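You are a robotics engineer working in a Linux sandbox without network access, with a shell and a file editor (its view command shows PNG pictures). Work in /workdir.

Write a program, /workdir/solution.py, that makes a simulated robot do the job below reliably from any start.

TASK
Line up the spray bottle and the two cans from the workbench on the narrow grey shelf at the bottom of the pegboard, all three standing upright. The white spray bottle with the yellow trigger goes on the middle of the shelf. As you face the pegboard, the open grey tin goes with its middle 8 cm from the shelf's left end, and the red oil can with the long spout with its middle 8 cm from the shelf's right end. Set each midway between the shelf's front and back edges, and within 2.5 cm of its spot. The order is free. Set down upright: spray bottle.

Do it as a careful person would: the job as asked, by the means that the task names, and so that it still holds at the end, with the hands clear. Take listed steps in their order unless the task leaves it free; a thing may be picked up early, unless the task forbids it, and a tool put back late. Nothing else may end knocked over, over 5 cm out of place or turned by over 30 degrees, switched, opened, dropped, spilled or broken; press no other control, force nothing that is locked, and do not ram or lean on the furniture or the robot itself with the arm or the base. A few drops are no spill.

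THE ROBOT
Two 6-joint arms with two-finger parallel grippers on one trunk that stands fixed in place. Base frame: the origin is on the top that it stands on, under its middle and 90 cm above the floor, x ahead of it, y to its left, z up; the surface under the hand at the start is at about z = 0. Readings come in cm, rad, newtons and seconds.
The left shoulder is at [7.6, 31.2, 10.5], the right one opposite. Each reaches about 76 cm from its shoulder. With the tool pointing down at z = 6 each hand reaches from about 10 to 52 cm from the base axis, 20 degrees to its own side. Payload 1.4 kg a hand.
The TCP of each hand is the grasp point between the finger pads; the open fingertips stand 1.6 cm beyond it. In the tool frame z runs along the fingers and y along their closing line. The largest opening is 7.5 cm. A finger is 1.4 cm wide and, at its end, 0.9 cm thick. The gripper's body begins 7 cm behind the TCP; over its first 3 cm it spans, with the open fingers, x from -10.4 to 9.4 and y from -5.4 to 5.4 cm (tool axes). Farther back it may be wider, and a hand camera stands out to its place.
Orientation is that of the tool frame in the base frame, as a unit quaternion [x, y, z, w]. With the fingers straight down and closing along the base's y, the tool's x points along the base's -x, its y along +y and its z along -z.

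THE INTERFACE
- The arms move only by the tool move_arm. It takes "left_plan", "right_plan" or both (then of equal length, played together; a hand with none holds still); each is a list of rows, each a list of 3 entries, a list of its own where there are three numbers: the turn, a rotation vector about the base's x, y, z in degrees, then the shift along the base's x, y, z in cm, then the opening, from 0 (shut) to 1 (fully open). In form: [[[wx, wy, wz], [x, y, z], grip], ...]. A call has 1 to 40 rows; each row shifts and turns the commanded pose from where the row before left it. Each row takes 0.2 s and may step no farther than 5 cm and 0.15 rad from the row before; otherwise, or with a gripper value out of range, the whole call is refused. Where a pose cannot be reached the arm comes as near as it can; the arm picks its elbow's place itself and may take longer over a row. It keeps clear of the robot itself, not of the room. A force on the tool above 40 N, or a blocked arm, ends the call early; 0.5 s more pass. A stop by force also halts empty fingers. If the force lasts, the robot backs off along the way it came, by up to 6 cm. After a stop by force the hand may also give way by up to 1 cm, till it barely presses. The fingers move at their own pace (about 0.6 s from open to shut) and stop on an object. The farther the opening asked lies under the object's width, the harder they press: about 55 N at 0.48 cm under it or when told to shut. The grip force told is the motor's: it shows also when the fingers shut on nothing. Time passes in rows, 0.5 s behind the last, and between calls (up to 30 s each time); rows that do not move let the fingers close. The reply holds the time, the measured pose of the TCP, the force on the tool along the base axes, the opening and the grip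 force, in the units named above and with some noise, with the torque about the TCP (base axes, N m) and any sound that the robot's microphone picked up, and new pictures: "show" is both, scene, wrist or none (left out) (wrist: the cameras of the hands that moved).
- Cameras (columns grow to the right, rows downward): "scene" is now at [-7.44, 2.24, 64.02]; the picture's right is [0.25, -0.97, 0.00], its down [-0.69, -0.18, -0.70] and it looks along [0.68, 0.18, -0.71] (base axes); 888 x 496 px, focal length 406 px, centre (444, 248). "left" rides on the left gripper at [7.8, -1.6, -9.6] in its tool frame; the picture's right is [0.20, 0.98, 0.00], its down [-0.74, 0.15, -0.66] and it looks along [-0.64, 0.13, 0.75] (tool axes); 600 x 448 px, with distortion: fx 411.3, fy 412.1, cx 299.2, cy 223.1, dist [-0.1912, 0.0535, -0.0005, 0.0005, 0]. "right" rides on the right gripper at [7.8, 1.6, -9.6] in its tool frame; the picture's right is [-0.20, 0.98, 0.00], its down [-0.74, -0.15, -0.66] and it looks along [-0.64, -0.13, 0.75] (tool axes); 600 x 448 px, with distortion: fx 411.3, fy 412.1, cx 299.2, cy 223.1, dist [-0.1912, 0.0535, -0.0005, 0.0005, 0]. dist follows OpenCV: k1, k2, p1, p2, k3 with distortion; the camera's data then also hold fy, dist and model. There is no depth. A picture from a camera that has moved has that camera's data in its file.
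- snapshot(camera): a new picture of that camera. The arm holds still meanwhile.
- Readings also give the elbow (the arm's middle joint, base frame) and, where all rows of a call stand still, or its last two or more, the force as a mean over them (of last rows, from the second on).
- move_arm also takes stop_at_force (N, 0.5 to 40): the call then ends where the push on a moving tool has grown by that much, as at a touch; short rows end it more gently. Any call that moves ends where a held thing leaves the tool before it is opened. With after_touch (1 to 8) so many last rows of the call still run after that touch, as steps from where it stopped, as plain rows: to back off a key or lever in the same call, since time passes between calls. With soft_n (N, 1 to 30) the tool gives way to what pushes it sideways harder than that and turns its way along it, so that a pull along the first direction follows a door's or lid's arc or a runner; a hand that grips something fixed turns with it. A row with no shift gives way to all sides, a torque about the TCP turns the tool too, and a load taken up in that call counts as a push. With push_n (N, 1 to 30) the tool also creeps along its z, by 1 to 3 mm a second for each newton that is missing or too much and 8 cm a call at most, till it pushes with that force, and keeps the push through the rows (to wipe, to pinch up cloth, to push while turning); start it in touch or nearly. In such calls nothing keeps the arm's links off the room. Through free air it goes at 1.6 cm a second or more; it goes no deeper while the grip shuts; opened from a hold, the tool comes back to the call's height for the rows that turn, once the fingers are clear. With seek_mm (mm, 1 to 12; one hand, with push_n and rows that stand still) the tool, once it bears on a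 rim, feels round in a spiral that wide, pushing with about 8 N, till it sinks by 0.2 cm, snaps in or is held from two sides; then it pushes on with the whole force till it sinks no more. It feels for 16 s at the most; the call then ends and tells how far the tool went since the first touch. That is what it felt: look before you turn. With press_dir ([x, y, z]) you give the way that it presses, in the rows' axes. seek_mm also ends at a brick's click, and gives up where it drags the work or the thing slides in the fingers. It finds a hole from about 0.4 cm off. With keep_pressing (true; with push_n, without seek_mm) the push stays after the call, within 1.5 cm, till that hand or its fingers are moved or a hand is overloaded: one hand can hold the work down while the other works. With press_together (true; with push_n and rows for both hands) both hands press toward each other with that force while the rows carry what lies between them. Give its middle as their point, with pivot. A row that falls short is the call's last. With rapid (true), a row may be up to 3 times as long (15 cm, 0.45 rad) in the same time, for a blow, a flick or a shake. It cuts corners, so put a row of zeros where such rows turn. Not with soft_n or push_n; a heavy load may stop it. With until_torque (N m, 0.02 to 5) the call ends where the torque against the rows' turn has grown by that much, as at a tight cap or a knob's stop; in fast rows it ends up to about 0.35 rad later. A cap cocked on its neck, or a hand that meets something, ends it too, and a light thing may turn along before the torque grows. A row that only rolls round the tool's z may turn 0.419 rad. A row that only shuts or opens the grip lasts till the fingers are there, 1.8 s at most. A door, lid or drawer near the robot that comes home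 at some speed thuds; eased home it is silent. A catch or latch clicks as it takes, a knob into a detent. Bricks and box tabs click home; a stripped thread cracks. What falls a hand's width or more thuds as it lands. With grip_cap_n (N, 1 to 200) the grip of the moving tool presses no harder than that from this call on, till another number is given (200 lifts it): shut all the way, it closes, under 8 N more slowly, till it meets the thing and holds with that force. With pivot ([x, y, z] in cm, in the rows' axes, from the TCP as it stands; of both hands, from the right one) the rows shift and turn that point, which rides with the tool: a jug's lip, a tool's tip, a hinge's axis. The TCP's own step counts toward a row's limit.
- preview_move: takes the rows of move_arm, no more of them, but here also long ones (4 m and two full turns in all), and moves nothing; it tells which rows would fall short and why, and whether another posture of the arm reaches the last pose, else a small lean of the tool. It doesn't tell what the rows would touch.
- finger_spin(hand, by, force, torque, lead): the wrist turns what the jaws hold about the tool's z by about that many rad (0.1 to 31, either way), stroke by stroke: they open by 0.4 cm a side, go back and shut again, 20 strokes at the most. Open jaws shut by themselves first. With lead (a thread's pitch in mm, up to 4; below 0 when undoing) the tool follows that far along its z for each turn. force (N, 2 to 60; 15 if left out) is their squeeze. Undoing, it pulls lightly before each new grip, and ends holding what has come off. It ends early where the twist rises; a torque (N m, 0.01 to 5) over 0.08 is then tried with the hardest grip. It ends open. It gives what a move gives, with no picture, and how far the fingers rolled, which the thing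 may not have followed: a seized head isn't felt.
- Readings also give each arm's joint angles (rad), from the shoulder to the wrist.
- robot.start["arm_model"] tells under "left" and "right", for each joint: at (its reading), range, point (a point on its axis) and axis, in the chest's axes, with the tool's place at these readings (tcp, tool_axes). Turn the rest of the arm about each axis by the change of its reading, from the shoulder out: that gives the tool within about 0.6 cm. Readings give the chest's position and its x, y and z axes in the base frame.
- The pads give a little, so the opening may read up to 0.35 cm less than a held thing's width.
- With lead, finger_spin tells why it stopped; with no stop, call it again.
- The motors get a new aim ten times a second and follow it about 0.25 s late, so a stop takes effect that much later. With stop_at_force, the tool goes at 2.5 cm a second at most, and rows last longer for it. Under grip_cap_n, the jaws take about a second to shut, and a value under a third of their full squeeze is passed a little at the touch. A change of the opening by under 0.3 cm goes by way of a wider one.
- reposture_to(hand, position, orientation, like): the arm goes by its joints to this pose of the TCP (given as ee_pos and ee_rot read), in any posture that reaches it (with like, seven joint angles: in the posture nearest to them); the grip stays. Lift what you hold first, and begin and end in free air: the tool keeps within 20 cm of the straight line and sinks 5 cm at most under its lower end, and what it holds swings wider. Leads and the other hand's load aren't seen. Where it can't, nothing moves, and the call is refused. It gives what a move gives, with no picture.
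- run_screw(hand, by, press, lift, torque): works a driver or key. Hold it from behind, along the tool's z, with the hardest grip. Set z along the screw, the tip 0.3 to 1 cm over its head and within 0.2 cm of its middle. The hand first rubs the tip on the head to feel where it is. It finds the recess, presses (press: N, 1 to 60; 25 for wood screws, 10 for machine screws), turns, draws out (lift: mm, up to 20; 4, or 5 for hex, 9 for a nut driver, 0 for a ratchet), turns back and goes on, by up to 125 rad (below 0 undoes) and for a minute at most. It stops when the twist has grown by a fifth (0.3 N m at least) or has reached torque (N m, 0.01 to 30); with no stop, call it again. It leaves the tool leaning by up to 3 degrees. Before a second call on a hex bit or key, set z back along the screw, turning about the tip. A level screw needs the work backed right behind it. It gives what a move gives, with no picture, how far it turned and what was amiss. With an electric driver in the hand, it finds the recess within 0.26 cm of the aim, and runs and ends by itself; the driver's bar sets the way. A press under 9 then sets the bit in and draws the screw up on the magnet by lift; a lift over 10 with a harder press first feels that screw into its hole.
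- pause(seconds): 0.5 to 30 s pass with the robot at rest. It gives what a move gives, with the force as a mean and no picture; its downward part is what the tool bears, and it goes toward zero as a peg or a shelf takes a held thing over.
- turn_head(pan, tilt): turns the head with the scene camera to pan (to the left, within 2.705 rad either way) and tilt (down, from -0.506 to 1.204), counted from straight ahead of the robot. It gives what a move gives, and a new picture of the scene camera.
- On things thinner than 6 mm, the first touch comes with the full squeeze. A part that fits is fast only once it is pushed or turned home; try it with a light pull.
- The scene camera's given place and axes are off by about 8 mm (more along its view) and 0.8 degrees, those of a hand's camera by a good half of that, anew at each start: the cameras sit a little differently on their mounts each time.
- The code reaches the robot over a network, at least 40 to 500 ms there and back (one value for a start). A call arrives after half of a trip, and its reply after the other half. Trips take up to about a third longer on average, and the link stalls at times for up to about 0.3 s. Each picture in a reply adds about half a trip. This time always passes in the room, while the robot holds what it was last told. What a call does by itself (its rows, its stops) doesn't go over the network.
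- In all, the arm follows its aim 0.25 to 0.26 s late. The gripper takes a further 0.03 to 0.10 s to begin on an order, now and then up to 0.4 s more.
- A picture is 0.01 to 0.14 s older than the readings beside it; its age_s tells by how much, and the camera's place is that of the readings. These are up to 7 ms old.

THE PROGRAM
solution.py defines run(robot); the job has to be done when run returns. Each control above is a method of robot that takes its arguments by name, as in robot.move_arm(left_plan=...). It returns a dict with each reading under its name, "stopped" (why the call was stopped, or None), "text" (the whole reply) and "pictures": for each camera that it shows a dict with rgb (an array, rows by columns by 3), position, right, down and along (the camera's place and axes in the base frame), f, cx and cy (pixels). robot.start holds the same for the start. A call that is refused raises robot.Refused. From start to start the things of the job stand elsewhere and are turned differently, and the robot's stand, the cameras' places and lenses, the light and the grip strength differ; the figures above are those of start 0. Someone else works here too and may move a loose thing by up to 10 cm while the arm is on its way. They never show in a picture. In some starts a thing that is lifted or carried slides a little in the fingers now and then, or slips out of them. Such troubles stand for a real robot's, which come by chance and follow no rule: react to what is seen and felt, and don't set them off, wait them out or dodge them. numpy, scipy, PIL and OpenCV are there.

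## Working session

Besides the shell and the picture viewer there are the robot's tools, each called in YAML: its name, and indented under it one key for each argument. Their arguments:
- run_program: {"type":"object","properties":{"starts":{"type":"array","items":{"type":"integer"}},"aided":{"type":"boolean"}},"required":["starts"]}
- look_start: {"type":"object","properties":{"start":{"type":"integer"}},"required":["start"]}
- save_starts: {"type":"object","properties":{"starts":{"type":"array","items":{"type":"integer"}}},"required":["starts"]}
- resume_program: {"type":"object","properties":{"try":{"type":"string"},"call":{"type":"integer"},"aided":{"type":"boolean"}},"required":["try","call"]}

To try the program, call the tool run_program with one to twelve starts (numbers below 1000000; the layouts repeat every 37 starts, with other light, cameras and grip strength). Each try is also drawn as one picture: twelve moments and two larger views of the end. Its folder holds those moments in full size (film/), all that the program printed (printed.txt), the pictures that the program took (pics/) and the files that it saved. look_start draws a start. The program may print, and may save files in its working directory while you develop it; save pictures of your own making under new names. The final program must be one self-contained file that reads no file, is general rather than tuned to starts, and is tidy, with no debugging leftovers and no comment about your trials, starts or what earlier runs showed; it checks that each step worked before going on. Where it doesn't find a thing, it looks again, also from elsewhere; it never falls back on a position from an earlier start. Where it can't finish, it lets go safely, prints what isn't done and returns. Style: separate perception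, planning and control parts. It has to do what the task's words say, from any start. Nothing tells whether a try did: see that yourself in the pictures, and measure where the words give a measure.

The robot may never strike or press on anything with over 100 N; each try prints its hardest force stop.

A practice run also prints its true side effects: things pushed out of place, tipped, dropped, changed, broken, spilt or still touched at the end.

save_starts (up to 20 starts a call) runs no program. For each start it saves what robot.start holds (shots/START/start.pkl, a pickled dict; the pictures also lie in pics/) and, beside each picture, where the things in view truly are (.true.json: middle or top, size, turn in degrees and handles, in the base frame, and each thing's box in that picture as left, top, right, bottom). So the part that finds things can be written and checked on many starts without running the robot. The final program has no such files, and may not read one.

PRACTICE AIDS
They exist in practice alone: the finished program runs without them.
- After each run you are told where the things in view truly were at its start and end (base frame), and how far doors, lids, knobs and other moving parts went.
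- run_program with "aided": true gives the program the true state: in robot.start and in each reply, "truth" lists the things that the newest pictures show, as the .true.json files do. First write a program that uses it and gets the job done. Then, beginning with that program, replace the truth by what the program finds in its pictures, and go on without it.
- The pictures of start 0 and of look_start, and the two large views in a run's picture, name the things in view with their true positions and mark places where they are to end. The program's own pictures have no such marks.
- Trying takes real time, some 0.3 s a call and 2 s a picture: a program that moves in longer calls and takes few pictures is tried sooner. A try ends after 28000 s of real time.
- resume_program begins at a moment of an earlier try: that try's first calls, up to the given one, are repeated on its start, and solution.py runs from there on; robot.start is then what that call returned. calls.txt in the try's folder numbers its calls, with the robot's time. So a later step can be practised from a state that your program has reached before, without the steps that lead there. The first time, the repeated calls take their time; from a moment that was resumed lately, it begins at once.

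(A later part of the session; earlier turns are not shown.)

```bash
cd /workdir && cat parts/30_plan.py
```

```text
# =============================================================================
# Planning
# =============================================================================

APPROACH = 6.0          # straight way of the hand to and from a thing
DRAG_HEIGHT = 0.3       # a thing that lies is lifted no more, so that the bench bears its foot
AMPLE = 4.5             # clearance beyond which more is worth nothing
TIGHT, LEAST_GAP = 0.8, 0.4     # clearances that are a last resort, and that rule a pose out
LEAST_BITE = 1.2        # a thing that could slide less far before it falls is gripped anew
JOINT_SLACK = 0.09
BODY_MARGIN = 1.2       # the robot keeps its hand this much farther from itself than from touching
COST_LIMITS = 130, 170, 450     # what a way may cost, by the most moves that were thought of
LOOKOUTS = [(26, 45, 33, 8, 42), (22, 0, 45, 42, 0)]
METRIC = np.array([1, 1, 1, 18, 18, 18.0])          # cm of way that each tool coordinate is worth
JOINT_METRIC = np.array([35, 40, 35, 25, 22, 18.0])  # the same for each joint
ROUTE_STEP = 1.2

# A hold is a way to grip a thing: tool poses in the thing's frame with their costs, the width that
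# is gripped, the hand's opening on the bench and on the shelf, and the added cost of a high lift.
Hold = namedtuple("Hold", "thing grasps costs width wide narrow risk")
Transfer = namedtuple("Transfer", "cost thing hold grasp target")


def under_pads(points):
    """Which points, given in the tool frame, lie between the fingers' inner faces."""
    x, z = points[..., 0], points[..., 2]
    return (z < 1.6) & (z > -6.2) & (x < 0.9) & (x > 0.8 * (z - 1.6) - 0.2)


def room_around(thing, tools, spheres):
    """Least gap between a thing and a set of the hand's spheres, at tool poses in the thing's frame."""
    return (thing.gap(apply(tools, spheres[:, :3])) - spheres[:, 3]).min(-1)


def secure(thing, grip):
    """Whether a thing would still lie between the pads if it slid down a little."""
    points = apply(inverse(shift(LEAST_BITE * UP) @ grip), thing.points)
    return (under_pads(points) & (np.abs(points[:, 1]) < 1.7)).any()


def sound_hold(thing, wide, narrow, widest, candidates, risk=0.0):
    """Of rows of cost and tool coordinates, those that fit round the thing and close on it evenly.

    Each is also tried with the hand rolled over, which serves for a thing that lies.
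    """
    candidates = np.array(candidates)
    poses = np.concatenate([tool_pose(candidates[:, 1:]) @ turn(2, roll) for roll in (0, np.pi)])
    room = room_around(thing, poses, np.vstack([PALM, HAND_CAMERA]))
    fits = (room > 0.7) & (room_around(thing, poses, finger_spheres(wide)) > 0.35)
    kept = []
    for pose, cost in zip(poses[fits], (np.tile(candidates[:, 0], 2) + 6 * np.maximum(0, 2 - room))[fits]):
        points = apply(inverse(pose), thing.points)
        across = points[under_pads(points) & (np.abs(points[:, 1]) < wide / 2), 1]
        if len(across) and np.ptp(across) < widest and abs(across.max() + across.min()) < 0.6:
            kept.append((pose, cost, np.ptp(across)))
    grasps, costs, widths = map(np.array, zip(*kept))
    return Hold(thing, grasps, costs, widths.max(), wide, narrow, risk)


def tin_holds():
    """The wall is pinched from above the rim, the deeper the better; a flat pinch reaches under the shelf."""
    def pinches(depths, pitches):
        rows = []
        for course, side, depth, pitch in itertools.product(
                deg(np.arange(0, 360, 15)), (-1, 1), depths, deg(pitches)):
            # The pads cross the rim this far ahead of the TCP and behind it; the wall is held midway.
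            ahead = 1.55 * np.cos(pitch) + 0.5 * np.sin(pitch)
            behind = (depth + 0.8 / np.cos(pitch)) / np.tan(pitch)
            place = apply(turn(2, course), np.array([(behind - ahead) / 2, 4.0 * side, TIN.height - depth]))
            rows.append([20 * max(0, deg(45) - pitch) + 7 * (1.7 - depth), *place[0], course, 0, pitch])
        return rows

    return [sound_hold(TIN, 4.2, 3.2, 1.3, pinches((0.7, 1.2, 1.7), [27, 30, 33, 36, 39, 42, 45, 60])),
            sound_hold(TIN, 4.2, 3.2, 1.3, pinches((0.0, 0.3), [22, 24]), risk=np.inf)]


def round_axis(cost, height, short, courses, pitches, bank=0):
    """Candidates that point at a thing's axis at some height, with the TCP a little short of it."""
    return [[cost(course, pitch), -short * np.cos(course), -short * np.sin(course), height,
             course, deg(bank), deg(pitch)] for course, pitch in itertools.product(deg(courses), pitches)]


def bottle_holds():
    """The neck is held under the collar, which bars a slide, or else the head; the trigger stays free.

    A bottle that lies is taken across its neck, or drawn out by the tail of its head.
    """
    def neck(cost, *args):
        return round_axis(lambda course, pitch: cost + 0.2 * abs(pitch + 10) + 10 * abs(np.sin(2 * course)), *args)

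    lengthwise = neck(0, 14.2, 0.7, [-8, 0, 8, 160, 180, 200], (-20, -15, -10, -7, -4, 0, 10))
    across = [-120, -105, -90, -75, -60, 60, 75, 90, 105, 120, 180]
    crosswise = neck(50, 14.3, 0.7, across, range(-30, 35, 5))
    shallow = neck(70, 14.3, 1.0, across, range(-45, 50, 5))
    head = [[cost + 10 * (z - 20.2) + 0.1 * abs(pitch - 15), x, 0, z, course, 0, deg(pitch)]
            for (cost, x), z, course, pitch in itertools.product(
                ((20, -0.8), (24, 0.4)), (20.2, 21.0), (0, np.pi), (-10, 0, 10, 20, 30, 45, 52, 60))]
    tail = [[80 + 10 * (x + y - 3.8), x, -side * y, 20.0, side * deg(course), np.pi / 2, 0]
            for x, y, side, course in itertools.product((2.8, 3.3), (1.0, 1.4), (-1, 1), (105, 120, 135, 142))]
    return [sound_hold(BOTTLE, FULL_OPENING, 6.0, 3.0, lengthwise),
            sound_hold(BOTTLE, FULL_OPENING, 6.0, 3.0, head, risk=150),
            sound_hold(BOTTLE, 4.4, 4.4, 3.4, crosswise, risk=np.inf),
            sound_hold(BOTTLE, 4.0, 4.0, 3.4, shallow, risk=np.inf),
            sound_hold(BOTTLE, 5.0, 5.0, 4.2, tail, risk=np.inf)]


def oil_can_holds():
    """The straight part of the spout is pinched.

    A can that lies is taken there with the fingertips, or drawn out between its foot and shoulder.
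    """
    courses = range(0, 360, 15)
    spout = [row for z in (9.5, 10.5, 11.5) for row in round_axis(
        lambda _, pitch: 2 * (z - 9.5) + 0.1 * abs(pitch - 20), z, 0, courses, (5, 10, 15, 20, 30, 45))]
    tips = round_axis(lambda _, pitch: 30 + 0.2 * abs(pitch), 8.4, 0.8, courses, range(-44, 50, 8))
    body = round_axis(lambda *_: 80, 3.0, 3.1, range(0, 360, 6), [0], bank=90)
    return [sound_hold(OIL_CAN, 6.5, 3.2, 0.9, spout),
            sound_hold(OIL_CAN, 2.6, 2.6, 0.9, tips, risk=np.inf),
            sound_hold(OIL_CAN, FULL_OPENING, FULL_OPENING, 6.3, body, risk=np.inf)]


HOLDS = {TIN: tin_holds(), BOTTLE: bottle_holds(), OIL_CAN: oil_can_holds()}


def segment_distance(points, a, b):
    along, offset = (b - a)[..., None, :], points - a[..., None, :]
    share = np.clip(np.einsum("...k,...k", offset, along) / (along ** 2).sum(-1), 0, 1)
    offset = offset - share[..., None] * along
    return np.sqrt(np.einsum("...k,...k", offset, offset))


class Space:
    """The room that the arm has, with one thing left out as the one it handles.

    The hand keeps above the floor, which is the bench unless it is raised.
    """

    def __init__(self, world, opening, handled=None, floor=0.0):
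        self.arm, self.opening, self.handled, self.floor = world.arm, opening, handled, floor
        self.to_board = inverse(world.board)
        self.things = [(thing, inverse(pose)) for thing, pose in world.poses.items()
                       if thing is not handled]
        idle = apply(self.to_board, world.idle_spheres[:, :3])
        radii = world.idle_spheres[:, 3:]
        self.obstacles = np.vstack([FITTINGS, np.c_[(idle - radii).min(0), (idle + radii).max(0)].ravel()])
        self.solids = np.vstack([SUPPORTS, self.obstacles])

    def surroundings(self, centres, radii, boxes):
        gaps = box_distance(apply(self.to_board, centres), boxes, np.max(radii) + AMPLE + 1)
        gaps = np.minimum(gaps, segment_distance(centres, *HEAD_POST) - POST_RADIUS)
        for thing, frame in self.things:
            gaps = np.minimum(gaps, thing.gap(apply(frame, centres)))
        return (gaps - radii).min(-1)

    def own_body(self, centres, radii, upper_arm):
        foot = segment_distance(centres, self.arm.foot, self.arm.foot + self.arm.links[0, 2] * UP)
        upper = segment_distance(centres, upper_arm[:, 0], upper_arm[:, -2:].mean(1))
        return (np.minimum(foot - FOOT_RADIUS, upper - UPPER_ARM[:, 3].max()) - radii).min(-1)

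    def clearance(self, tools, loads=None, resting=False):
        """Least gap at each tool pose, with the handled thing at the poses in loads."""
        joints, slack = self.arm.joints_for(tools)
        gaps = np.full(len(tools), -10.0)
        able = slack > -0.02
        if not able.any():
            return gaps
        centres, radii = self.arm.spheres(joints[able], self.opening)
        upper_arm, hand = centres[:, :len(UPPER_ARM)], len(UPPER_ARM) + len(FOREARM) + len(WRIST)
        lowest = centres[..., 2] - radii
        least = [self.surroundings(centres, radii, self.solids),
                 self.own_body(centres[:, hand:], radii[hand:] + BODY_MARGIN, upper_arm),
                 segment_distance(apply(tools[able], GUARDED), self.arm.foot,
                                  self.arm.foot + GUARD_HEIGHT * UP).min(-1) - GUARD_RADIUS,
                 1.5 * lowest.min(-1), 1.5 * (lowest[:, hand:].min(-1) - self.floor), 0.5 + 30 * slack[able]]
        if loads is not None:
            points = apply(loads[able], self.handled.outline)
            least += [self.surroundings(points, 0.1, self.obstacles if resting else self.solids),
                      self.own_body(points, 0.1, upper_arm)]
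            # A resting thing may touch the wall, but is not to be pushed into it.
            least.append(3.5 - apply(self.to_board, points)[..., 0].max(-1) if resting else points[..., 2].min(-1))
        gaps[able] = np.min(least, axis=0)
        return gaps

    def exposure(self, loads):
        """How far the handled thing is carried near the bench's end, beyond it, or over other things."""
        middles = apply(loads, self.handled.middle)[:, 0]
        margin = np.minimum(8 + 0.7 * loads[:, 2, 3], 15)
        total = 0.6 * np.clip(apply(self.to_board, middles)[:, 1] - (BENCH_LEFT_END - margin), 0, 15)
        for _, frame in self.things:
            if not on_shelf(inverse(frame)):
                total += np.clip(10 - np.linalg.norm(apply(frame, middles)[:, :2], axis=1), 0, 5)
        return total


def opening_at(hold, rest):
    """How far the hand is open beside a thing; there is less room on the shelf."""
    return hold.narrow if on_shelf(rest) else hold.wide


def raised(world, rests):
    """Where a thing is carried just above its resting pose: over the lip, or low under the shelf."""
    cramped = (inverse(world.board) @ rests)[..., 0, 3] > -SHELF_DEPTH - 5
    lift = np.where(on_shelf(rests), LIP_TOP - SHELF_TOP + 2.2, np.where(cramped, 0.9, 2.5))
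    return shift(np.where(standing(rests), lift, DRAG_HEIGHT)[..., None] * UP) @ rests


def hovering(world, rest):
    """Where a thing is aimed for the last time before it is lowered."""
    lift = LIP_TOP - SHELF_TOP + 0.7 if on_shelf(rest) else 0.9 if standing(rest) else DRAG_HEIGHT
    return shift(lift * UP) @ rest


def standing_off(world, rest):
    """Where the free carrying of a thing begins or ends; at the shelf that is in front of the lip."""
    return shift(-SHELF_DEPTH * on_shelf(rest) * world.board[:3, 0]) @ raised(world, rest)


def crowding(gap):
    return (AMPLE / np.clip(gap, 0.1, AMPLE)) ** 2


def best_entries(space, rests, tools):
    """The poses from which the open hand best comes straight to the tool poses, and their costs."""
    entries = np.stack([tools @ shift(-APPROACH * UP), shift(0.8 * APPROACH * UP) @ tools])
    hand, costs = space.arm.hand_spheres(space.opening), []
    for entry, surcharge in zip(entries, (0, 6)):
        gap = space.clearance(entry)
        left = gap > LEAST_GAP
        way = inverse(rests[left]) @ np.linspace(tools[left], entry[left], 5)
        cost = np.where(left, 0.5 * crowding(gap) + surcharge, np.inf)
        cost[left] += 300 * np.maximum(0, 0.3 - room_around(space.handled, way, hand).min(0))
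        costs.append(cost)
    return entries[np.argmin(costs, axis=0), np.arange(len(tools))], np.min(costs, axis=0)


def access_cost(world, hold, rests, grasps, there=False):
    """Cost of taking or leaving a thing at each resting pose with each grasp.

    The thing needs room of its own only if it is not there already.
    """
    thing = hold.thing
    space = Space(world, opening_at(hold, rests[0]), thing)
    shape = len(rests), len(grasps)
    depths = apply(space.to_board @ rests, thing.outline)[..., 0].max(-1)
    in_board = on_shelf(rests) & (depths > 0.3) & (not there)
    rests, grasps = np.repeat(rests, shape[1], axis=0), np.tile(grasps, (shape[0], 1, 1))
    tools, lifted = rests @ grasps, raised(world, rests)
    joints, slack = world.arm.joints_for(np.stack([tools, lifted @ grasps]))
    slack = slack.min(0)
    rolled_over = np.maximum(0, tools[:, 2, 0]) ** 2 + tools[:, 2, 1] ** 2
    cost = 30 * np.maximum(0, 0.2 - slack) + 5 * (joints[0, :, 4:] ** 2).sum(-1) + 100 * rolled_over
    for tried in world.vain_grasps:
        cost += 20 * ((distance(tools, tried) < 2) & (lean(inverse(tried) @ tools) < deg(12)))
    gap = np.where(np.repeat(~in_board, shape[1]) & (slack > JOINT_SLACK), AMPLE, 0.0)
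    left = gap > LEAST_GAP
    gap[left] = space.clearance(tools[left])
    left = gap > LEAST_GAP
    loads = None if there else lifted[left]
    gap[left] = np.minimum(gap[left], space.clearance((lifted @ grasps)[left], loads, resting=True))
    left = gap > LEAST_GAP
    cost[left] += crowding(gap[left]) + 120 * (gap[left] < TIGHT)
    cost[left] += best_entries(space, rests[left], tools[left])[1]
    return np.where(left, cost, np.inf).reshape(shape)


def shelf_spot(world, thing):
    return world.board @ shift([0.1 - SHELF_DEPTH / 2, thing.spot, SHELF_TOP])


def spot_under(pose):
    """The place on the shelf or the bench under a pose, as a choice of one spot."""
    return surface_under(pose[None])


def bench_spots(world):
    """Places on the open bench, at a handy distance from the arm."""
    x, y = np.meshgrid(np.arange(-28, -13, 3.5), np.arange(-36, BENCH_LEFT_END - 6, 4))
    spots = surface_under(world.board @ shift(np.c_[x.ravel(), y.ravel(), 0 * x.ravel()]))
    out = distance(spots, shift(world.arm.foot))
    return spots[(out > 28) & (out < 46)]


def turned(spots, stance, step):
    """The stance at each of the spots, turned every way."""
    return (spots[:, None] @ turn(2, deg(np.arange(0, 360, step))) @ stance).reshape(-1, 4, 4)


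class Targets:
    """Poses in which a thing may be left, each with the cost of the rest of its way."""

    def __init__(self, world, thing, poses, costs):
        best = np.argsort(costs)[:min(np.isfinite(costs).sum(), 300)]
        self.world, self.thing, self.poses, self.costs = world, thing, poses[best], costs[best]
        self.holds = [hold._replace(costs=hold.costs + hold.risk) for hold in HOLDS[thing]
                      if np.isfinite(hold.risk)] if on_shelf(poses[0]) else HOLDS[thing]

    def leaving(self, hold, grasps):
        """For each grasp, the best target and its cost."""
        count = max(48, 12000 // len(grasps))
        costs = access_cost(self.world, hold, self.poses[:count], grasps) + self.costs[:count, None]
        return self.poses[np.argmin(costs, axis=0)], costs.min(0)

    def best_transfer(self, pose):
        transfers = []
        for hold in self.holds:
            take = access_cost(self.world, hold, pose[None], hold.grasps, there=True)[0] + hold.costs
            usable = np.isfinite(take)
            if usable.any() and len(self.poses):
                targets, costs = self.leaving(hold, hold.grasps[usable])
                transfers += [Transfer(cost, self.thing, hold, grasp, target) for cost, grasp, target
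                              in zip(take[usable] + costs, hold.grasps[usable], targets)]
        return min(transfers, key=lambda transfer: transfer.cost, default=None)

    def onward_costs(self, poses):
        """The cost of the way from each of the poses to the best target."""
        totals = [np.full(len(poses), np.inf)]
        for hold in self.holds if len(self.poses) else []:
            leave = self.leaving(hold, hold.grasps)[1] + hold.costs
            best = np.argsort(leave)[:40]
            totals.append((access_cost(self.world, hold, poses, hold.grasps[best]) + leave[best]).min(1))
        return np.min(totals, axis=0)


def transfers(world, thing):
    """The best next move of a thing on its way to the shelf: straight there, then with ever more stopovers.

    At a stopover it stands on the bench, or still lies there, but turned a handier way.
    """
    pose = world.poses[thing]
    goals = turned(shelf_spot(world, thing)[None], np.eye(4), 7.5)
    targets = Targets(world, thing, goals, np.zeros(len(goals)))
    yield targets.best_transfer(pose) if standing(pose) else None
    below = shift(apply(pose, thing.middle)[0] * [1, 1, 0])
    spots = bench_spots(world)
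    spots = spots[np.argsort(distance(spots, below))[:24]]
    lying = thing.lying[np.argmax(thing.lying[:, 2, :3] @ pose[2, :3])]
    for stance in (np.eye(4), np.eye(4) if standing(pose) else lying):
        stops = turned(spots, stance, 30)
        detours = 0.3 * distance(stops, pose) + 3 * Space(world, 0, thing).exposure(stops)
        targets = Targets(world, thing, stops, targets.onward_costs(stops) + detours)
        yield targets.best_transfer(pose)


def choose_transfer(world, things):
    """The best next move of any of the things; stopovers are thought of only where they are needed."""
    options = []
    for limit, *more in zip(COST_LIMITS, *(transfers(world, thing) for thing in things)):
        options += filter(None, more)
        if any(option.cost < limit for option in options):
            return min(options, key=lambda option: option.cost)
    return None


def plan_rest(world, hold, grip, spots, stance, wanted):
    """How best to set down a thing at one of the spots, in a stance and with the tool near a wanted pose.

    The grip is the tool's pose in the thing's frame.  Where the wrist cannot
    hold the thing level, it comes down with a slight tilt.
    """
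    tilts = deg(np.arange(-12, 13, 3))
    ahead = turn(2, -tool_coords(stance @ grip)[3]) @ shift(-stance[:3, 3]) @ stance
    stances = hold.thing.lowered(turn(1, tilts) @ ahead)
    rests = np.concatenate([turned(spots, tilted, 5) for tilted in stances])
    tools = rests @ grip
    swerves = np.abs(wrap(tool_coords(tools)[:, 3] - tool_coords(wanted)[3]))
    costs = (access_cost(world, hold, rests, grip[None])[:, 0] + distance(tools, wanted)
             + 40 * swerves + 100 * np.abs(tilts).repeat(len(rests) // len(tilts)))
    return rests[np.argmin(costs)] if np.isfinite(costs.min()) else None


def plan_delivery(world, transfer, grip):
    """Where to set down a held thing: at its target if the grip allows that, else on the bench.

    Gives the resting pose and the stance that it comes near to, or None.
    """
    thing, target, pose = transfer.thing, transfer.target, world.poses[transfer.thing]
    wanted, spots = target @ transfer.grasp, bench_spots(world)
    if pose[2, 3] < 4:
        spots = np.concatenate([spots, spot_under(pose)])
    choices = [(spots, stance, pose @ grip if on_shelf(target) else wanted)
               for stance in (np.eye(4), world.settled(thing, pose))]
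    risky = on_shelf(target) and pose[2, 3] < SHELF_TOP and not secure(thing, grip)
    choices.insert(len(choices) if risky else 0, (spot_under(target), target, wanted))
    for spots, stance, wanted in choices:
        rest = plan_rest(world, transfer.hold, grip, spots, stance, wanted)
        if rest is not None:
            return rest, stance
    return None, None


def in_place(world, thing):
    if thing not in world.poses:
        return False
    pose = world.poses[thing]
    return distance(pose, shelf_spot(world, thing)) < 1.7 and lean(pose) < deg(5)


def look_poses(world):
    """Poses beside the things, from which the hand camera sees the board's lower left corner."""
    corner = apply(world.board, on_board(hole_place(HOLE_COLUMNS, 0)))[0]
    coords = []
    for out, swing, z, squint, pitch in LOOKOUTS:
        place = world.arm.foot + [out * np.cos(deg(swing)), out * np.sin(deg(swing)), z]
        x, y, _ = corner - place
        coords.append([*place, np.arctan2(y, x) - deg(squint), 0, deg(pitch)])
    return tool_pose(coords)


def plan_rise(space, start, floor):
    """Tool poses on a way straight up till the hand is above a floor; None if it is barred."""
    across, hand = unit(np.cross(start[:3, 3] - space.arm.foot, UP)), space.arm.hand_spheres(space.opening)
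    way = [start]
    while (apply(way[-1], hand[:, :3])[:, 2] - hand[:, 3]).min() < floor + 2:
        # The wrist tips no more than its limit asks for.
        steps = np.array([nudge(way[-1], np.r_[1.5 * UP, tip * across]) for tip in deg(np.arange(15))])
        way.append(steps[np.argmax(np.minimum(space.arm.joints_for(steps)[1], 0.1))])
    gaps = space.clearance(np.array(way))
    return way if gaps.min() > min(1.0, gaps[0] - 0.5) else None


def line(a, b):
    return np.linspace(a, b, int(np.linalg.norm(b - a) / ROUTE_STEP) + 2)


def cheapest_path(ends, samples, count, weights):
    """The best way between two points through some of the samples.  An edge is checked once it is wanted."""
    weight = weights(samples)
    good = np.flatnonzero(np.isfinite(weight))[:count]
    nodes, weight = np.vstack([ends, samples[good]]), np.r_[weights(ends), weight[good]]
    length = np.linalg.norm(nodes[:, None] - nodes, axis=-1)
    near = length <= np.sort(length, axis=1)[:, min(24, len(nodes) - 1), None]
    near[0, 1] = True
    a, b = np.nonzero(np.triu(near | near.T, 1))
    cost = length[a, b] * np.minimum(weight[a], weight[b]) + 1.0
    edge = {pair: k for k, pair in enumerate(zip(a, b))}
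    checked = set()
    for _ in range(150):
        total, previous = dijkstra(csr_matrix((cost, (a, b)), length.shape), False, 1, True)
        if not np.isfinite(total[0]):
            return None
        path = [0]
        while path[-1] != 1:
            path.append(previous[path[-1]])
        fresh = {edge[min(pair), max(pair)] for pair in zip(path, path[1:])} - checked
        if not fresh:
            return nodes[path]
        lines = [line(nodes[a[k]], nodes[b[k]]) for k in fresh]
        for k, values in zip(fresh, np.split(weights(np.vstack(lines)), np.cumsum(list(map(len, lines))))):
            cost[k] = (length[a[k], b[k]] + 1e-6) * values.mean() + 1.0
        checked |= fresh
    return None


def find_path(ends, freedom, weights):
    """A way of little weight between two points, which strays from the line only in the free coordinates."""
    rng = np.random.default_rng(0)

    def scatter(path, count, spreads):
        share = np.clip(rng.uniform(-0.2, 1.2, count), 0, 1) * (len(path) - 1)
        base = np.stack([np.interp(share, np.arange(len(path)), column) for column in path.T], -1)
        return base + rng.choice(spreads, (count, 1)) * rng.normal(size=base.shape) * freedom

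    if weights(np.linspace(*ends, 60)).mean() < 1.3:
        return ends
    for count in (250, 600):
        path = cheapest_path(ends, scatter(ends, 6 * count, (2.0, 5.0, 9.0, 14.0)), count, weights)
        if path is not None:
            nearby = np.vstack([path[1:-1], scatter(path, 150, (0.0, 1.0, 2.5))])
            smoother = cheapest_path(ends, nearby, 80, weights)
            return path if smoother is None else smoother
    return None


def dragging(thing, tools, load):
    """The tool poses, lowered so that the load stays down on the bench for as long as it leans far."""
    lowest = apply(tools @ load, thing.points[::8])[..., 2].min(-1)
    height = np.maximum(DRAG_HEIGHT, lowest * ramp(lean(tools @ load), deg(45), deg(20)))
    return shift((height - lowest)[:, None] * UP) @ tools


def plan_route(space, start, goal, load=None):
    """Tool poses on a roomy way between two poses; load is the held thing in the tool frame.

    The way is sought in tool coordinates, which keep a load level, and failing that in joint angles.
    """
    arm, ends = space.arm, np.stack([start, goal])
    drags = load is not None and not standing(start @ load)

    def gaps(tools):
        return space.clearance(tools, None if load is None else tools @ load, resting=drags)

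    least = min(1.2, gaps(ends).min() - 0.3)

    def weights(tools):
        gap = gaps(tools)
        weight = crowding(np.maximum(gap, 1.0)) * (1 + 2 * np.maximum(0, 1 - gap))
        if load is not None:
            weight = weight + space.exposure(tools @ load)
        if space.handled is BOTTLE:
            # So heavy a load swings where the wrist is bent far sideways.
            weight = weight + 10 * ramp(np.abs(arm.joints_for(tools)[0][:, 4]), deg(45), deg(70))
        return np.where(gap > least, weight, np.inf)

    def by_way_of(coords, metric, freedom, poses_at):
        def tools(points):
            poses = poses_at(points / metric)
            return dragging(space.handled, poses, load) if drags else poses

        path = find_path(coords * metric, freedom, lambda points: weights(tools(points)))
        if path is None:
            return []
        return list(tools(np.vstack([line(a, b)[1:] for a, b in zip(path, path[1:])])))

    return (by_way_of(tool_coords(ends), METRIC, [1, 1, 1, 1, 0, load is None or drags], tool_pose)
            or by_way_of(arm.joints_for(ends)[0], JOINT_METRIC, 1, lambda q: arm.true_frames(q)[-1]))
```

```bash
cd /workdir && cat parts/10_base.py
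```

```text
"""Line up the tin, the spray bottle and the oil can on the pegboard's shelf.

The file has four parts: models (shapes and kinematics), perception, planning
and control.  Lengths are in cm and angles in rad.  Poses are 4 x 4 matrices in
the base frame.  The pegboard's grid of holes is the common reference of the
head camera and the hand camera.
"""
import copy
import itertools
from collections import namedtuple
from contextlib import suppress

import cv2
import numpy as np
from scipy.ndimage import distance_transform_edt
from scipy.optimize import least_squares
from scipy.sparse import csr_matrix
from scipy.sparse.csgraph import dijkstra
from scipy.spatial import cKDTree
from scipy.spatial.transform import Rotation

deg = np.radians
UP = np.array([0.0, 0.0, 1.0])


# =============================================================================
# Models
# =============================================================================

def shift(offset):
    offset = np.asarray(offset, float)
    pose = np.tile(np.eye(4), offset.shape[:-1] + (1, 1))
    pose[..., :3, 3] = offset
    return pose


def turn(axis, angle):
    """Rotation about the x (0), y (1) or z (2) axis."""
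    angle = np.asarray(angle, float)
    pose = np.tile(np.eye(4), angle.shape + (1, 1))
    a, b = (axis + 1) % 3, (axis + 2) % 3
    pose[..., a, a] = pose[..., b, b] = np.cos(angle)
    pose[..., b, a] = np.sin(angle)
    pose[..., a, b] = -pose[..., b, a]
    return pose


def rigid(rotation, position):
    pose = shift(position)
    pose[:3, :3] = rotation.as_matrix()
    return pose


def inverse(pose):
    back = shift(np.zeros(pose.shape[:-2] + (3,)))
    back[..., :3, :3] = np.swapaxes(pose[..., :3, :3], -1, -2)
    return back @ shift(-pose[..., :3, 3])


def apply(pose, points):
    return points @ np.swapaxes(pose[..., :3, :3], -1, -2) + pose[..., None, :3, 3]


def nudge(pose, step):
    """The pose shifted by step[:3] and turned about its origin by step[3:]."""
    moved = pose.copy()
    moved[:3, :3] = Rotation.from_rotvec(step[3:]).as_matrix() @ pose[:3, :3]
    moved[:3, 3] += step[:3]
    return moved


def difference(pose, reference):
    """The step that nudges the reference onto the pose."""
    spin = Rotation.from_matrix(pose[:3, :3] @ reference[:3, :3].T)
    return np.r_[pose[:3, 3] - reference[:3, 3], spin.as_rotvec()]


def distance(pose, other):
    return np.linalg.norm(pose[..., :3, 3] - other[..., :3, 3], axis=-1)


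def heading(pose):
    return np.arctan2(pose[..., 1, 0], pose[..., 0, 0])


def lean(pose):
    return np.arccos(np.clip(pose[..., 2, 2], -1, 1))


def wrap(angle):
    return (angle + np.pi) % (2 * np.pi) - np.pi


def unit(vectors):
    return vectors / np.maximum(np.linalg.norm(vectors, axis=-1, keepdims=True), 1e-9)


def tool_pose(coords):
    """Pose from x, y, z, heading, bank and pitch below the horizon."""
    coords = np.asarray(coords, float)
    return (shift(coords[..., :3]) @ turn(2, coords[..., 3]) @ turn(0, coords[..., 4])
            @ turn(1, coords[..., 5] + np.pi / 2))


def tool_coords(pose):
    level = (pose @ turn(1, -np.pi / 2))[..., :3, :3]
    return np.concatenate([pose[..., :3, 3], np.stack([
        np.arctan2(-level[..., 0, 1], level[..., 1, 1]),
        np.arcsin(np.clip(level[..., 2, 1], -1, 1)),
        np.arctan2(-level[..., 2, 0], level[..., 2, 2])], -1)], -1)


# ---- The arm -----------------------------------------------------------------

FULL_OPENING = 7.5
WRIST_STIFFNESS = 1280.0    # N cm per rad

# Spheres (x, y, z, radius) that cover the links, each in its link's frame.
UPPER_ARM = np.array([[0, 0, z, 4.0] for z in (5, 10, 15, 20)]
                     + [[0, y, 26.4, 4.6] for y in (-2, 2)])
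FOREARM = np.array([[-6.5, y, 4, 4.0] for y in (-2, 2)]
                   + [[-6, 0, z, 4.0] for z in (8.5, 12.5, 16.5, 20.5, 24.5)])
WRIST = np.array([[0, 0, 3.5, 4.0], [-4.5, 0, 7.2, 3.6], [-7.3, 0, 7.2, 3.6]])
PALM = np.array([[-4.4, 0, z, 3.3] for z in (-10.5, -13.5, -16.6)]
                + [[x, y, -7.9, 1.7] for x in (-7.7, -5.3, -2.9, -0.6)
                   for y in (-3.5, -1.2, 1.2, 3.5)])
HAND_CAMERA = np.array([[8.0, 1.7, -10.6, 1.8]]
                       + [[x, 0.2 * x, 0.2 * x - 12.3, 0.9] for x in (0.8, 2.5, 4.2, 5.9)])
# A finger's spheres (x, z, radius) lie against the plane of its pad.
FINGER = np.array([
    [0.4, 1.15, 0.5], [0.3, 0.3, 0.6], [-0.7, 0.2, 0.6], [0.2, -0.8, 0.7], [-1.0, -0.9, 0.7],
    [-2.2, -0.8, 0.7], [0.0, -2.2, 0.9], [-1.7, -2.3, 0.9], [-3.5, -2.0, 0.9], [-0.2, -3.7, 1.15],
    [-2.6, -3.8, 1.15], [-5.2, -3.4, 1.15], [-0.3, -5.3, 1.3], [-2.6, -5.3, 1.3],
    [-4.9, -5.3, 1.3], [-7.1, -4.9, 1.3], [-9.1, -5.4, 1.3]])
# Cross-sections of a finger: z, its back and front x, and its thickness.
FINGER_SECTIONS = [(1.55, -0.5, 0.58, 0.27), (0.1, -1.76, 0.75, 0.4), (-1.3, -2.73, 0.83, 0.57),
                   (-5.0, -4.72, 0.96, 1.94), (-6.5, -6.2, 1.17, 1.94)]
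FOOT_RADIUS = 5.5
# The robot keeps these points at the hand camera farther from the arm's foot than their size asks for.
GUARDED, GUARD_HEIGHT, GUARD_RADIUS = np.linspace([6.5, -1.4, 0], [11.2, -1.8, -10.3], 5), 6.1, 8.7
HEAD_POST, POST_RADIUS = np.array([[0, 0, 0], [-6.5, 0, 65.0]]), 3.5


def finger_spheres(opening):
    x, z, radius = FINGER.T
    return np.vstack([np.c_[x, side * (opening / 2 + radius), z, radius] for side in (-1, 1)])


class Arm:
    """Kinematics of one arm.  Its joint angles are zero with the arm straight up."""

    JOINTS = [0, 1, 3, 4, 5, 6]
    STRAIGHT = np.array([0, 0, 0, 0, np.pi / 2, 0])

    def __init__(self, start, side):
        self.side = side
        model = start["arm_model"][side]
        at, axes, points, ranges = (np.array(model[key], float)[self.JOINTS]
                                    for key in ("at", "axis", "point", "range"))
        mirror = np.sign(axes[0, 2])
        self.signs = np.array([mirror, 1, 1, 1, mirror, mirror])
        self.limits = np.sort(self.signs * (ranges.T - self.STRAIGHT), axis=0)
        pose, places = shift(start["chest position"]), []
        for angle, axis, point in zip(self.STRAIGHT - at, unit(axes), points):
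            places.append(apply(pose, point)[0])
            pose = pose @ rigid(Rotation.from_rotvec(angle * axis), point) @ shift(-point)
        foot, shoulder, elbow, wrist, cross, roll = places
        self.foot = foot * [1, 1, 0]
        cross = np.r_[roll[:2], cross[2]]
        chain = [self.foot, shoulder, elbow, wrist, cross, apply(pose, np.array(model["tcp"]))[0]]
        self.links = np.diff(chain, axis=0) * [1, 0, 1]
        self.palm = np.vstack([PALM, HAND_CAMERA * [1, mirror, 1, 1]])
        # The true arm differs from the read one by a shift of its foot and by joint offsets.
        self.error = np.zeros(9)

    def read_joints(self, reading):
        angles = np.array(reading[self.side + "_joint angles"])[self.JOINTS]
        return self.signs * (angles - self.STRAIGHT)

    def read_pose(self, reading):
        return rigid(Rotation.from_quat(reading[self.side + "_ee_rot"]),
                     reading[self.side + "_ee_pos"])

    def frames(self, joints):
        """Frames of upper arm, forearm, wrist and tool."""
        q = np.moveaxis(joints, -1, 0)
        upper = shift(self.foot) @ turn(2, q[0]) @ shift(self.links[0]) @ turn(1, q[1])
        fore = upper @ shift(self.links[1]) @ turn(1, q[2])
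        wrist = fore @ shift(self.links[2]) @ turn(1, q[3])
        tool = wrist @ shift(self.links[3]) @ turn(0, q[4]) @ turn(2, q[5]) @ shift(self.links[4])
        return upper, fore, wrist, tool

    def solve(self, pose):
        """Joint angles for tool poses, and whether the arm is long enough."""
        cross = (pose @ shift(-self.links[4]))[..., :3, 3] - self.foot
        swing = np.arctan2(cross[..., 1], cross[..., 0])
        local = turn(2, -swing) @ pose
        dip = np.arctan2(local[..., 0, 2], local[..., 2, 2]) % (2 * np.pi)
        out = (np.hypot(cross[..., 0], cross[..., 1]) - self.links[0, 0]
               - self.links[3, 2] * np.sin(dip))
        high = cross[..., 2] - self.links[0, 2] - self.links[3, 2] * np.cos(dip)
        upper, fore = np.linalg.norm(self.links[1:3], axis=1)
        cosine = (out ** 2 + high ** 2 - upper ** 2 - fore ** 2) / (2 * upper * fore)
        bend = np.arccos(np.clip(cosine, -1, 1))
        shoulder = (np.arctan2(out, high)
                    - np.arctan2(fore * np.sin(bend), upper + fore * np.cos(bend)))
        elbow = bend - np.arctan2(self.links[2, 0], self.links[2, 2])
        joints = np.stack([swing, shoulder, elbow, dip - shoulder - elbow,
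                           -np.arcsin(np.clip(local[..., 1, 2], -1, 1)),
                           np.arctan2(local[..., 1, 0], local[..., 1, 1])], -1)
        return joints, np.abs(cosine) < np.cos(0.25)

    def true_frames(self, joints, error=None):
        error = self.error if error is None else error
        return [shift(error[:3]) @ frame for frame in self.frames(joints + error[3:])]

    def true_pose(self, read_pose, error=None):
        return self.true_frames(self.solve(read_pose)[0], error)[-1]

    def joints_for(self, pose):
        """Joint readings that put the tool truly at the poses, and their slack to the limits."""
        joints, reached = self.solve(shift(-self.error[:3]) @ pose)
        joints = joints - self.error[3:]
        slack = np.minimum(joints - self.limits[0], self.limits[1] - joints).min(-1)
        return joints, np.where(reached, slack, -1.0)

    def sag(self, joints, weight):
        """How far the soft joints of the wrist give under a weight in the hand."""
        _, _, wrist, tool = self.frames(joints)
        lever, give = tool[..., :3, 3] - wrist[..., :3, 3], np.zeros(joints.shape)
        give[..., 3] = np.cross(lever, wrist[..., :3, 1])[..., 2]
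        give[..., 4] = np.cross(lever - self.links[3, 2] * wrist[..., :3, 2], wrist[..., :3, 0])[..., 2]
        return give * weight / WRIST_STIFFNESS

    def hand_spheres(self, opening):
        return np.vstack([self.palm, finger_spheres(opening)])

    def spheres(self, joints, opening):
        """Centres and radii of the spheres that cover the arm; the hand's come last."""
        parts = UPPER_ARM, FOREARM, WRIST, self.hand_spheres(opening)
        centres = [apply(frame, part[:, :3]) for frame, part in zip(self.true_frames(joints), parts)]
        return np.concatenate(centres, -2), np.concatenate([part[:, 3] for part in parts])

    def pieces(self, reading):
        """The spheres that cover the arm at a reading, in groups with a convex outline."""
        centres, radii = self.spheres(self.read_joints(reading), reading[self.side + "_grip_width"])
        ends = np.cumsum([len(UPPER_ARM), len(FOREARM), len(WRIST), 3, len(PALM) - 3,
                          len(HAND_CAMERA), len(FINGER)])
        foot = self.foot + np.outer([2, self.links[0, 2]], UP), np.full(2, FOOT_RADIUS - 1)
        return list(zip(np.split(centres, ends), np.split(radii, ends))) + [foot]


# ---- The pegboard and what is fixed around it ----------------------------------
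# Board frame: on the bench under the middle of the board's face, x into the board.

HOLE_PITCH = 2.54
HOLE_COLUMNS, HOLE_ROWS = 32, 24
FIRST_HOLE = np.array([-15.5 * HOLE_PITCH, 16.28])
SHELF_LENGTH, SHELF_DEPTH, SHELF_TOP, LIP_TOP = 48.0, 9.8, 25.8, 27.2
BENCH_LEFT_END = 13.0

# Boxes as (x from, x to, y from, y to, z from, z to).
SHELF = np.array([[-SHELF_DEPTH, 0, -SHELF_LENGTH / 2, SHELF_LENGTH / 2, 25.0, SHELF_TOP],
                  [-SHELF_DEPTH, 0.2 - SHELF_DEPTH, -SHELF_LENGTH / 2, SHELF_LENGTH / 2, 25.0, LIP_TOP]])
SUPPORTS = np.vstack([SHELF, [[0, 100, -40, 40, 15, 77],                # board
                              [1, 100, -200, 200, 0, 200]]])            # wall
FITTINGS = np.array([[-8.5, 0, 11.1, 11.7, 44.5, 47.1],                 # lower hooks
                     [-8.5, 0, -11.7, -11.1, 44.5, 47.1],
                     [-8.5, 0, 29.5, 34.0, 44.0, 47.1],
                     [-8.5, 0, -34.0, -29.5, 44.0, 47.1],
                     [-10.5, 0, -34.0, 34.0, 64.0, 68.0],               # upper hooks
                     [-2.6, -1.2, -18.1, -14.9, 48.4, 66.0],            # spanner
                     [-6.0, 0, 26.0, 38.0, 55.0, 68.0],                 # roll of tape
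                     [-22.0, 1, -200, -44.0, 50.0, 60.0],               # wall shelf
                     [-19.5, -1.5, -78.5, -55.5, 0, 2.2]])              # bench scale


def on_shelf(pose):
    return pose[..., 2, 3] > SHELF_TOP / 2


def standing(pose):
    return lean(pose) < deg(45)


def surface_under(poses):
    """The places on the shelf or the bench under poses."""
    places = poses[..., :3, 3].copy()
    places[..., 2] = SHELF_TOP * on_shelf(poses)
    return shift(places)


def stood_up(pose):
    """The pose made upright on the shelf or the bench."""
    return surface_under(pose) @ turn(2, heading(pose))


def box_distance(points, boxes, limit):
    """Distance of each point from the nearest box, up to a limit; negative inside."""
    points = np.ascontiguousarray(np.moveaxis(points, -1, 0), np.float32)
    flat = points.reshape(3, -1)
    near = ((boxes[:, 0::2] < flat.max(1) + limit) & (boxes[:, 1::2] > flat.min(1) - limit)).all(1)
    nearest = np.full(points.shape[1:], limit, np.float32)
    for box in boxes[near].astype(np.float32):
        x, y, z = (np.maximum(box[2 * k] - points[k], points[k] - box[2 * k + 1]) for k in range(3))
        outside = np.sqrt(np.maximum(x, 0) ** 2 + np.maximum(y, 0) ** 2 + np.maximum(z, 0) ** 2)
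        nearest = np.minimum(nearest, outside + np.minimum(np.maximum(np.maximum(x, y), z), 0))
    return nearest


# ---- The things ----------------------------------------------------------------
# A thing's frame lies in the middle of its foot.  It is made of convex parts, and
# a part is a stack of closed rings of points.

Part = namedtuple("Part", "colour rings")


def loft(colour, profile, count=32):
    """Part from rows of z, the half axes of an oval, and how much it bulges toward a rectangle."""
    angles = np.linspace(0, 2 * np.pi, count, endpoint=False)
    return Part(colour, np.array([
        np.c_[np.c_[a * np.cos(angles), b * np.sin(angles)] * (1 + bulge * np.sin(2 * angles[:, None]) ** 2),
              np.full(count, z)] for z, a, b, bulge in profile]))


def lathe(colour, profile, count=32):
    """Part from rows of z and radius."""
    return loft(colour, [(z, radius, radius, 0) for z, radius in profile], count)


def slab(colour, outline, width):
    """Part from an outline in x and z, and a width in y."""
    x, z = np.array(outline, float).T
    return Part(colour, np.array([np.c_[x, np.full(len(x), y), z] for y in (-width / 2, width / 2)]))


def tube(colour, path):
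    """Parts along rows of x, z and radius."""
    path = np.array(path, float)
    along = unit(np.gradient(path[:, :2], axis=0))
    angles = np.linspace(0, 2 * np.pi, 8, endpoint=False)
    rings = np.array([np.c_[x + r * dz * np.cos(angles), r * np.sin(angles), z - r * dx * np.cos(angles)]
                      for (x, z, r), (dx, dz) in zip(path, along)])
    return [Part(colour, rings[k:k + 2]) for k in range(len(path) - 1)]


def finger_parts(opening):
    fingers = np.array([[[(x, side * (opening / 2 + y), z)
                          for x, y in ((back, 0), (front, 0), (front, thickness), (back, thickness))]
                         for z, back, front, thickness in FINGER_SECTIONS] for side in (-1, 1)])
    return [Part("dark", rings[k:k + 2]) for rings in fingers for k in range(len(rings) - 1)]


def box_points(box, count=2):
    """The corners of a box's cross-section at some places along y."""
    return np.array(list(itertools.product(box[0:2], np.linspace(*box[2:4], count), box[4:6])), float)


def thin_out(points, spacing):
    return points[np.unique(np.round(points / spacing), axis=0, return_index=True)[1]]


def skin(rings, open_top):
    """Points that cover a part's surface closely."""
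    def subdivide(rows):
        counts = np.ceil(np.linalg.norm(np.diff(rows, axis=0), axis=-1).max(-1) / 0.2).astype(int)
        return np.concatenate([np.linspace(a, b, n + 1) for a, b, n in zip(rows, rows[1:], counts)])

    middles = np.broadcast_to(rings.mean(1, keepdims=True), rings.shape)
    sheet = subdivide(np.concatenate([middles[:1], rings] + ([] if open_top else [middles[-1:]])))
    sheet = np.swapaxes(sheet, 0, 1)
    return subdivide(np.concatenate([sheet, sheet[:1]])).reshape(-1, 3)


class Thing:
    """A thing of the job: its spot along the shelf, weight, centre of mass, shape and ways to lie."""

    CELL, REACH = 0.4, 9.0

    def __init__(self, name, spot, weight, balance, rolls, parts, open_top=False):
        self.name, self.spot, self.weight, self.parts = name, spot, weight, parts
        self.points = thin_out(np.vstack([skin(part.rings, open_top) for part in parts
                                          if len(part.rings) > 1]), 0.25)
        self.outline = thin_out(self.points, 1.8)
        self.height = self.points[:, 2].max()
        self.middle = self.height / 2 * UP
        self.corner = self.points.min(0) - self.REACH
        free = np.ones(self.cells(self.points.max(0) + self.REACH) + 1, bool)
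        free[tuple(self.cells(self.points).T)] = False
        self.field = distance_transform_edt(free, self.CELL).astype(np.float32)
        self.lying = np.array([self.on_side(deg(roll), balance) for roll in rolls])

    def lowered(self, poses):
        """The poses, moved up or down till the thing just touches z = 0."""
        return shift(-apply(poses, self.points)[..., 2].min(-1)[..., None] * UP) @ poses

    def on_side(self, roll, balance):
        """How the thing comes to lie with its middle over the origin, at a roll about its axis."""
        poses = self.lowered(turn(1, deg(np.arange(80, 125))) @ turn(2, roll))
        pose = poses[np.argmin(apply(poses, [balance * UP])[:, 0, 2])]
        return shift(-apply(pose, self.middle)[0] * [1, 1, 0]) @ pose

    def cells(self, points):
        return np.rint((points - self.corner) / self.CELL).astype(int)

    def gap(self, points):
        """Distance of points, given in the thing's frame, from its surface."""
        cells = np.moveaxis(self.cells(points), -1, 0)
        return self.field.flat[np.ravel_multi_index(cells, self.field.shape, mode="clip")]


END_SPOT = SHELF_LENGTH / 2 - 8.0
TIN = Thing("grey tin", END_SPOT, 1.0, 2.5, [0], [
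    lathe("grey", [(0, 4.28), (6.05, 4.25)], 48),
    lathe("hollow", [(6.05, 4.25)], 48)], open_top=True)
BOTTLE = Thing("spray bottle", 0.0, 5.3, 8.3, [0, 90, 180, 270], [
    loft("white", [(0, 3.8, 2.25, 0.08), (0.5, 4.0, 2.62, 0.08), (7.6, 4.0, 2.62, 0.08),
                   (8.8, 3.8, 2.35, 0.08), (11.0, 2.4, 1.9, 0.04), (13.4, 1.47, 1.47, 0)]),
    lathe("white", [(13.4, 1.35), (15.95, 1.35)]),
    lathe("yellow", [(15.95, 1.6), (18.0, 1.6)]),
    lathe("yellow", [(18.0, 1.05), (19.2, 1.05)]),
    slab("white", [(-4.35, 20.35), (-0.9, 19.2), (3.65, 19.2), (3.0, 21.4), (2.3, 21.85),
                   (-4.35, 22.3)], 2.3),
    slab("white", [(1.45, 19.2), (3.25, 18.1), (4.0, 18.3), (3.65, 19.2)], 2.3),
    slab("yellow", [(-5.65, 20.55), (-4.4, 20.55), (-4.4, 22.0), (-5.65, 22.0)], 1.47),
    slab("yellow", [(-4.05, 19.9), (-4.55, 17.6), (-3.95, 17.6), (-3.45, 19.8)], 1.25),
    slab("yellow", [(-4.55, 17.6), (-4.3, 15.5), (-3.85, 15.5), (-3.95, 17.6)], 1.25)])
OIL_CAN = Thing("oil can", -END_SPOT, 0.9, 2.0, [100, 140, 180, 220, 260], [
    lathe("red", [(0, 3.83), (0.3, 3.88), (1.6, 3.75), (3.3, 3.32), (4.0, 3.0), (4.7, 2.5), (5.3, 1.98),
                  (6.05, 0.92)]),
    lathe("steel", [(6.05, 1.18), (6.8, 1.18)], 16),
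    *tube("steel", [(0, 6.8, 0.27), (0, 11.0, 0.27), (0.15, 13.5, 0.23), (0.85, 15.7, 0.2),
                    (2.1, 17.5, 0.18), (3.9, 18.7, 0.13)])])
THINGS = (TIN, BOTTLE, OIL_CAN)
```

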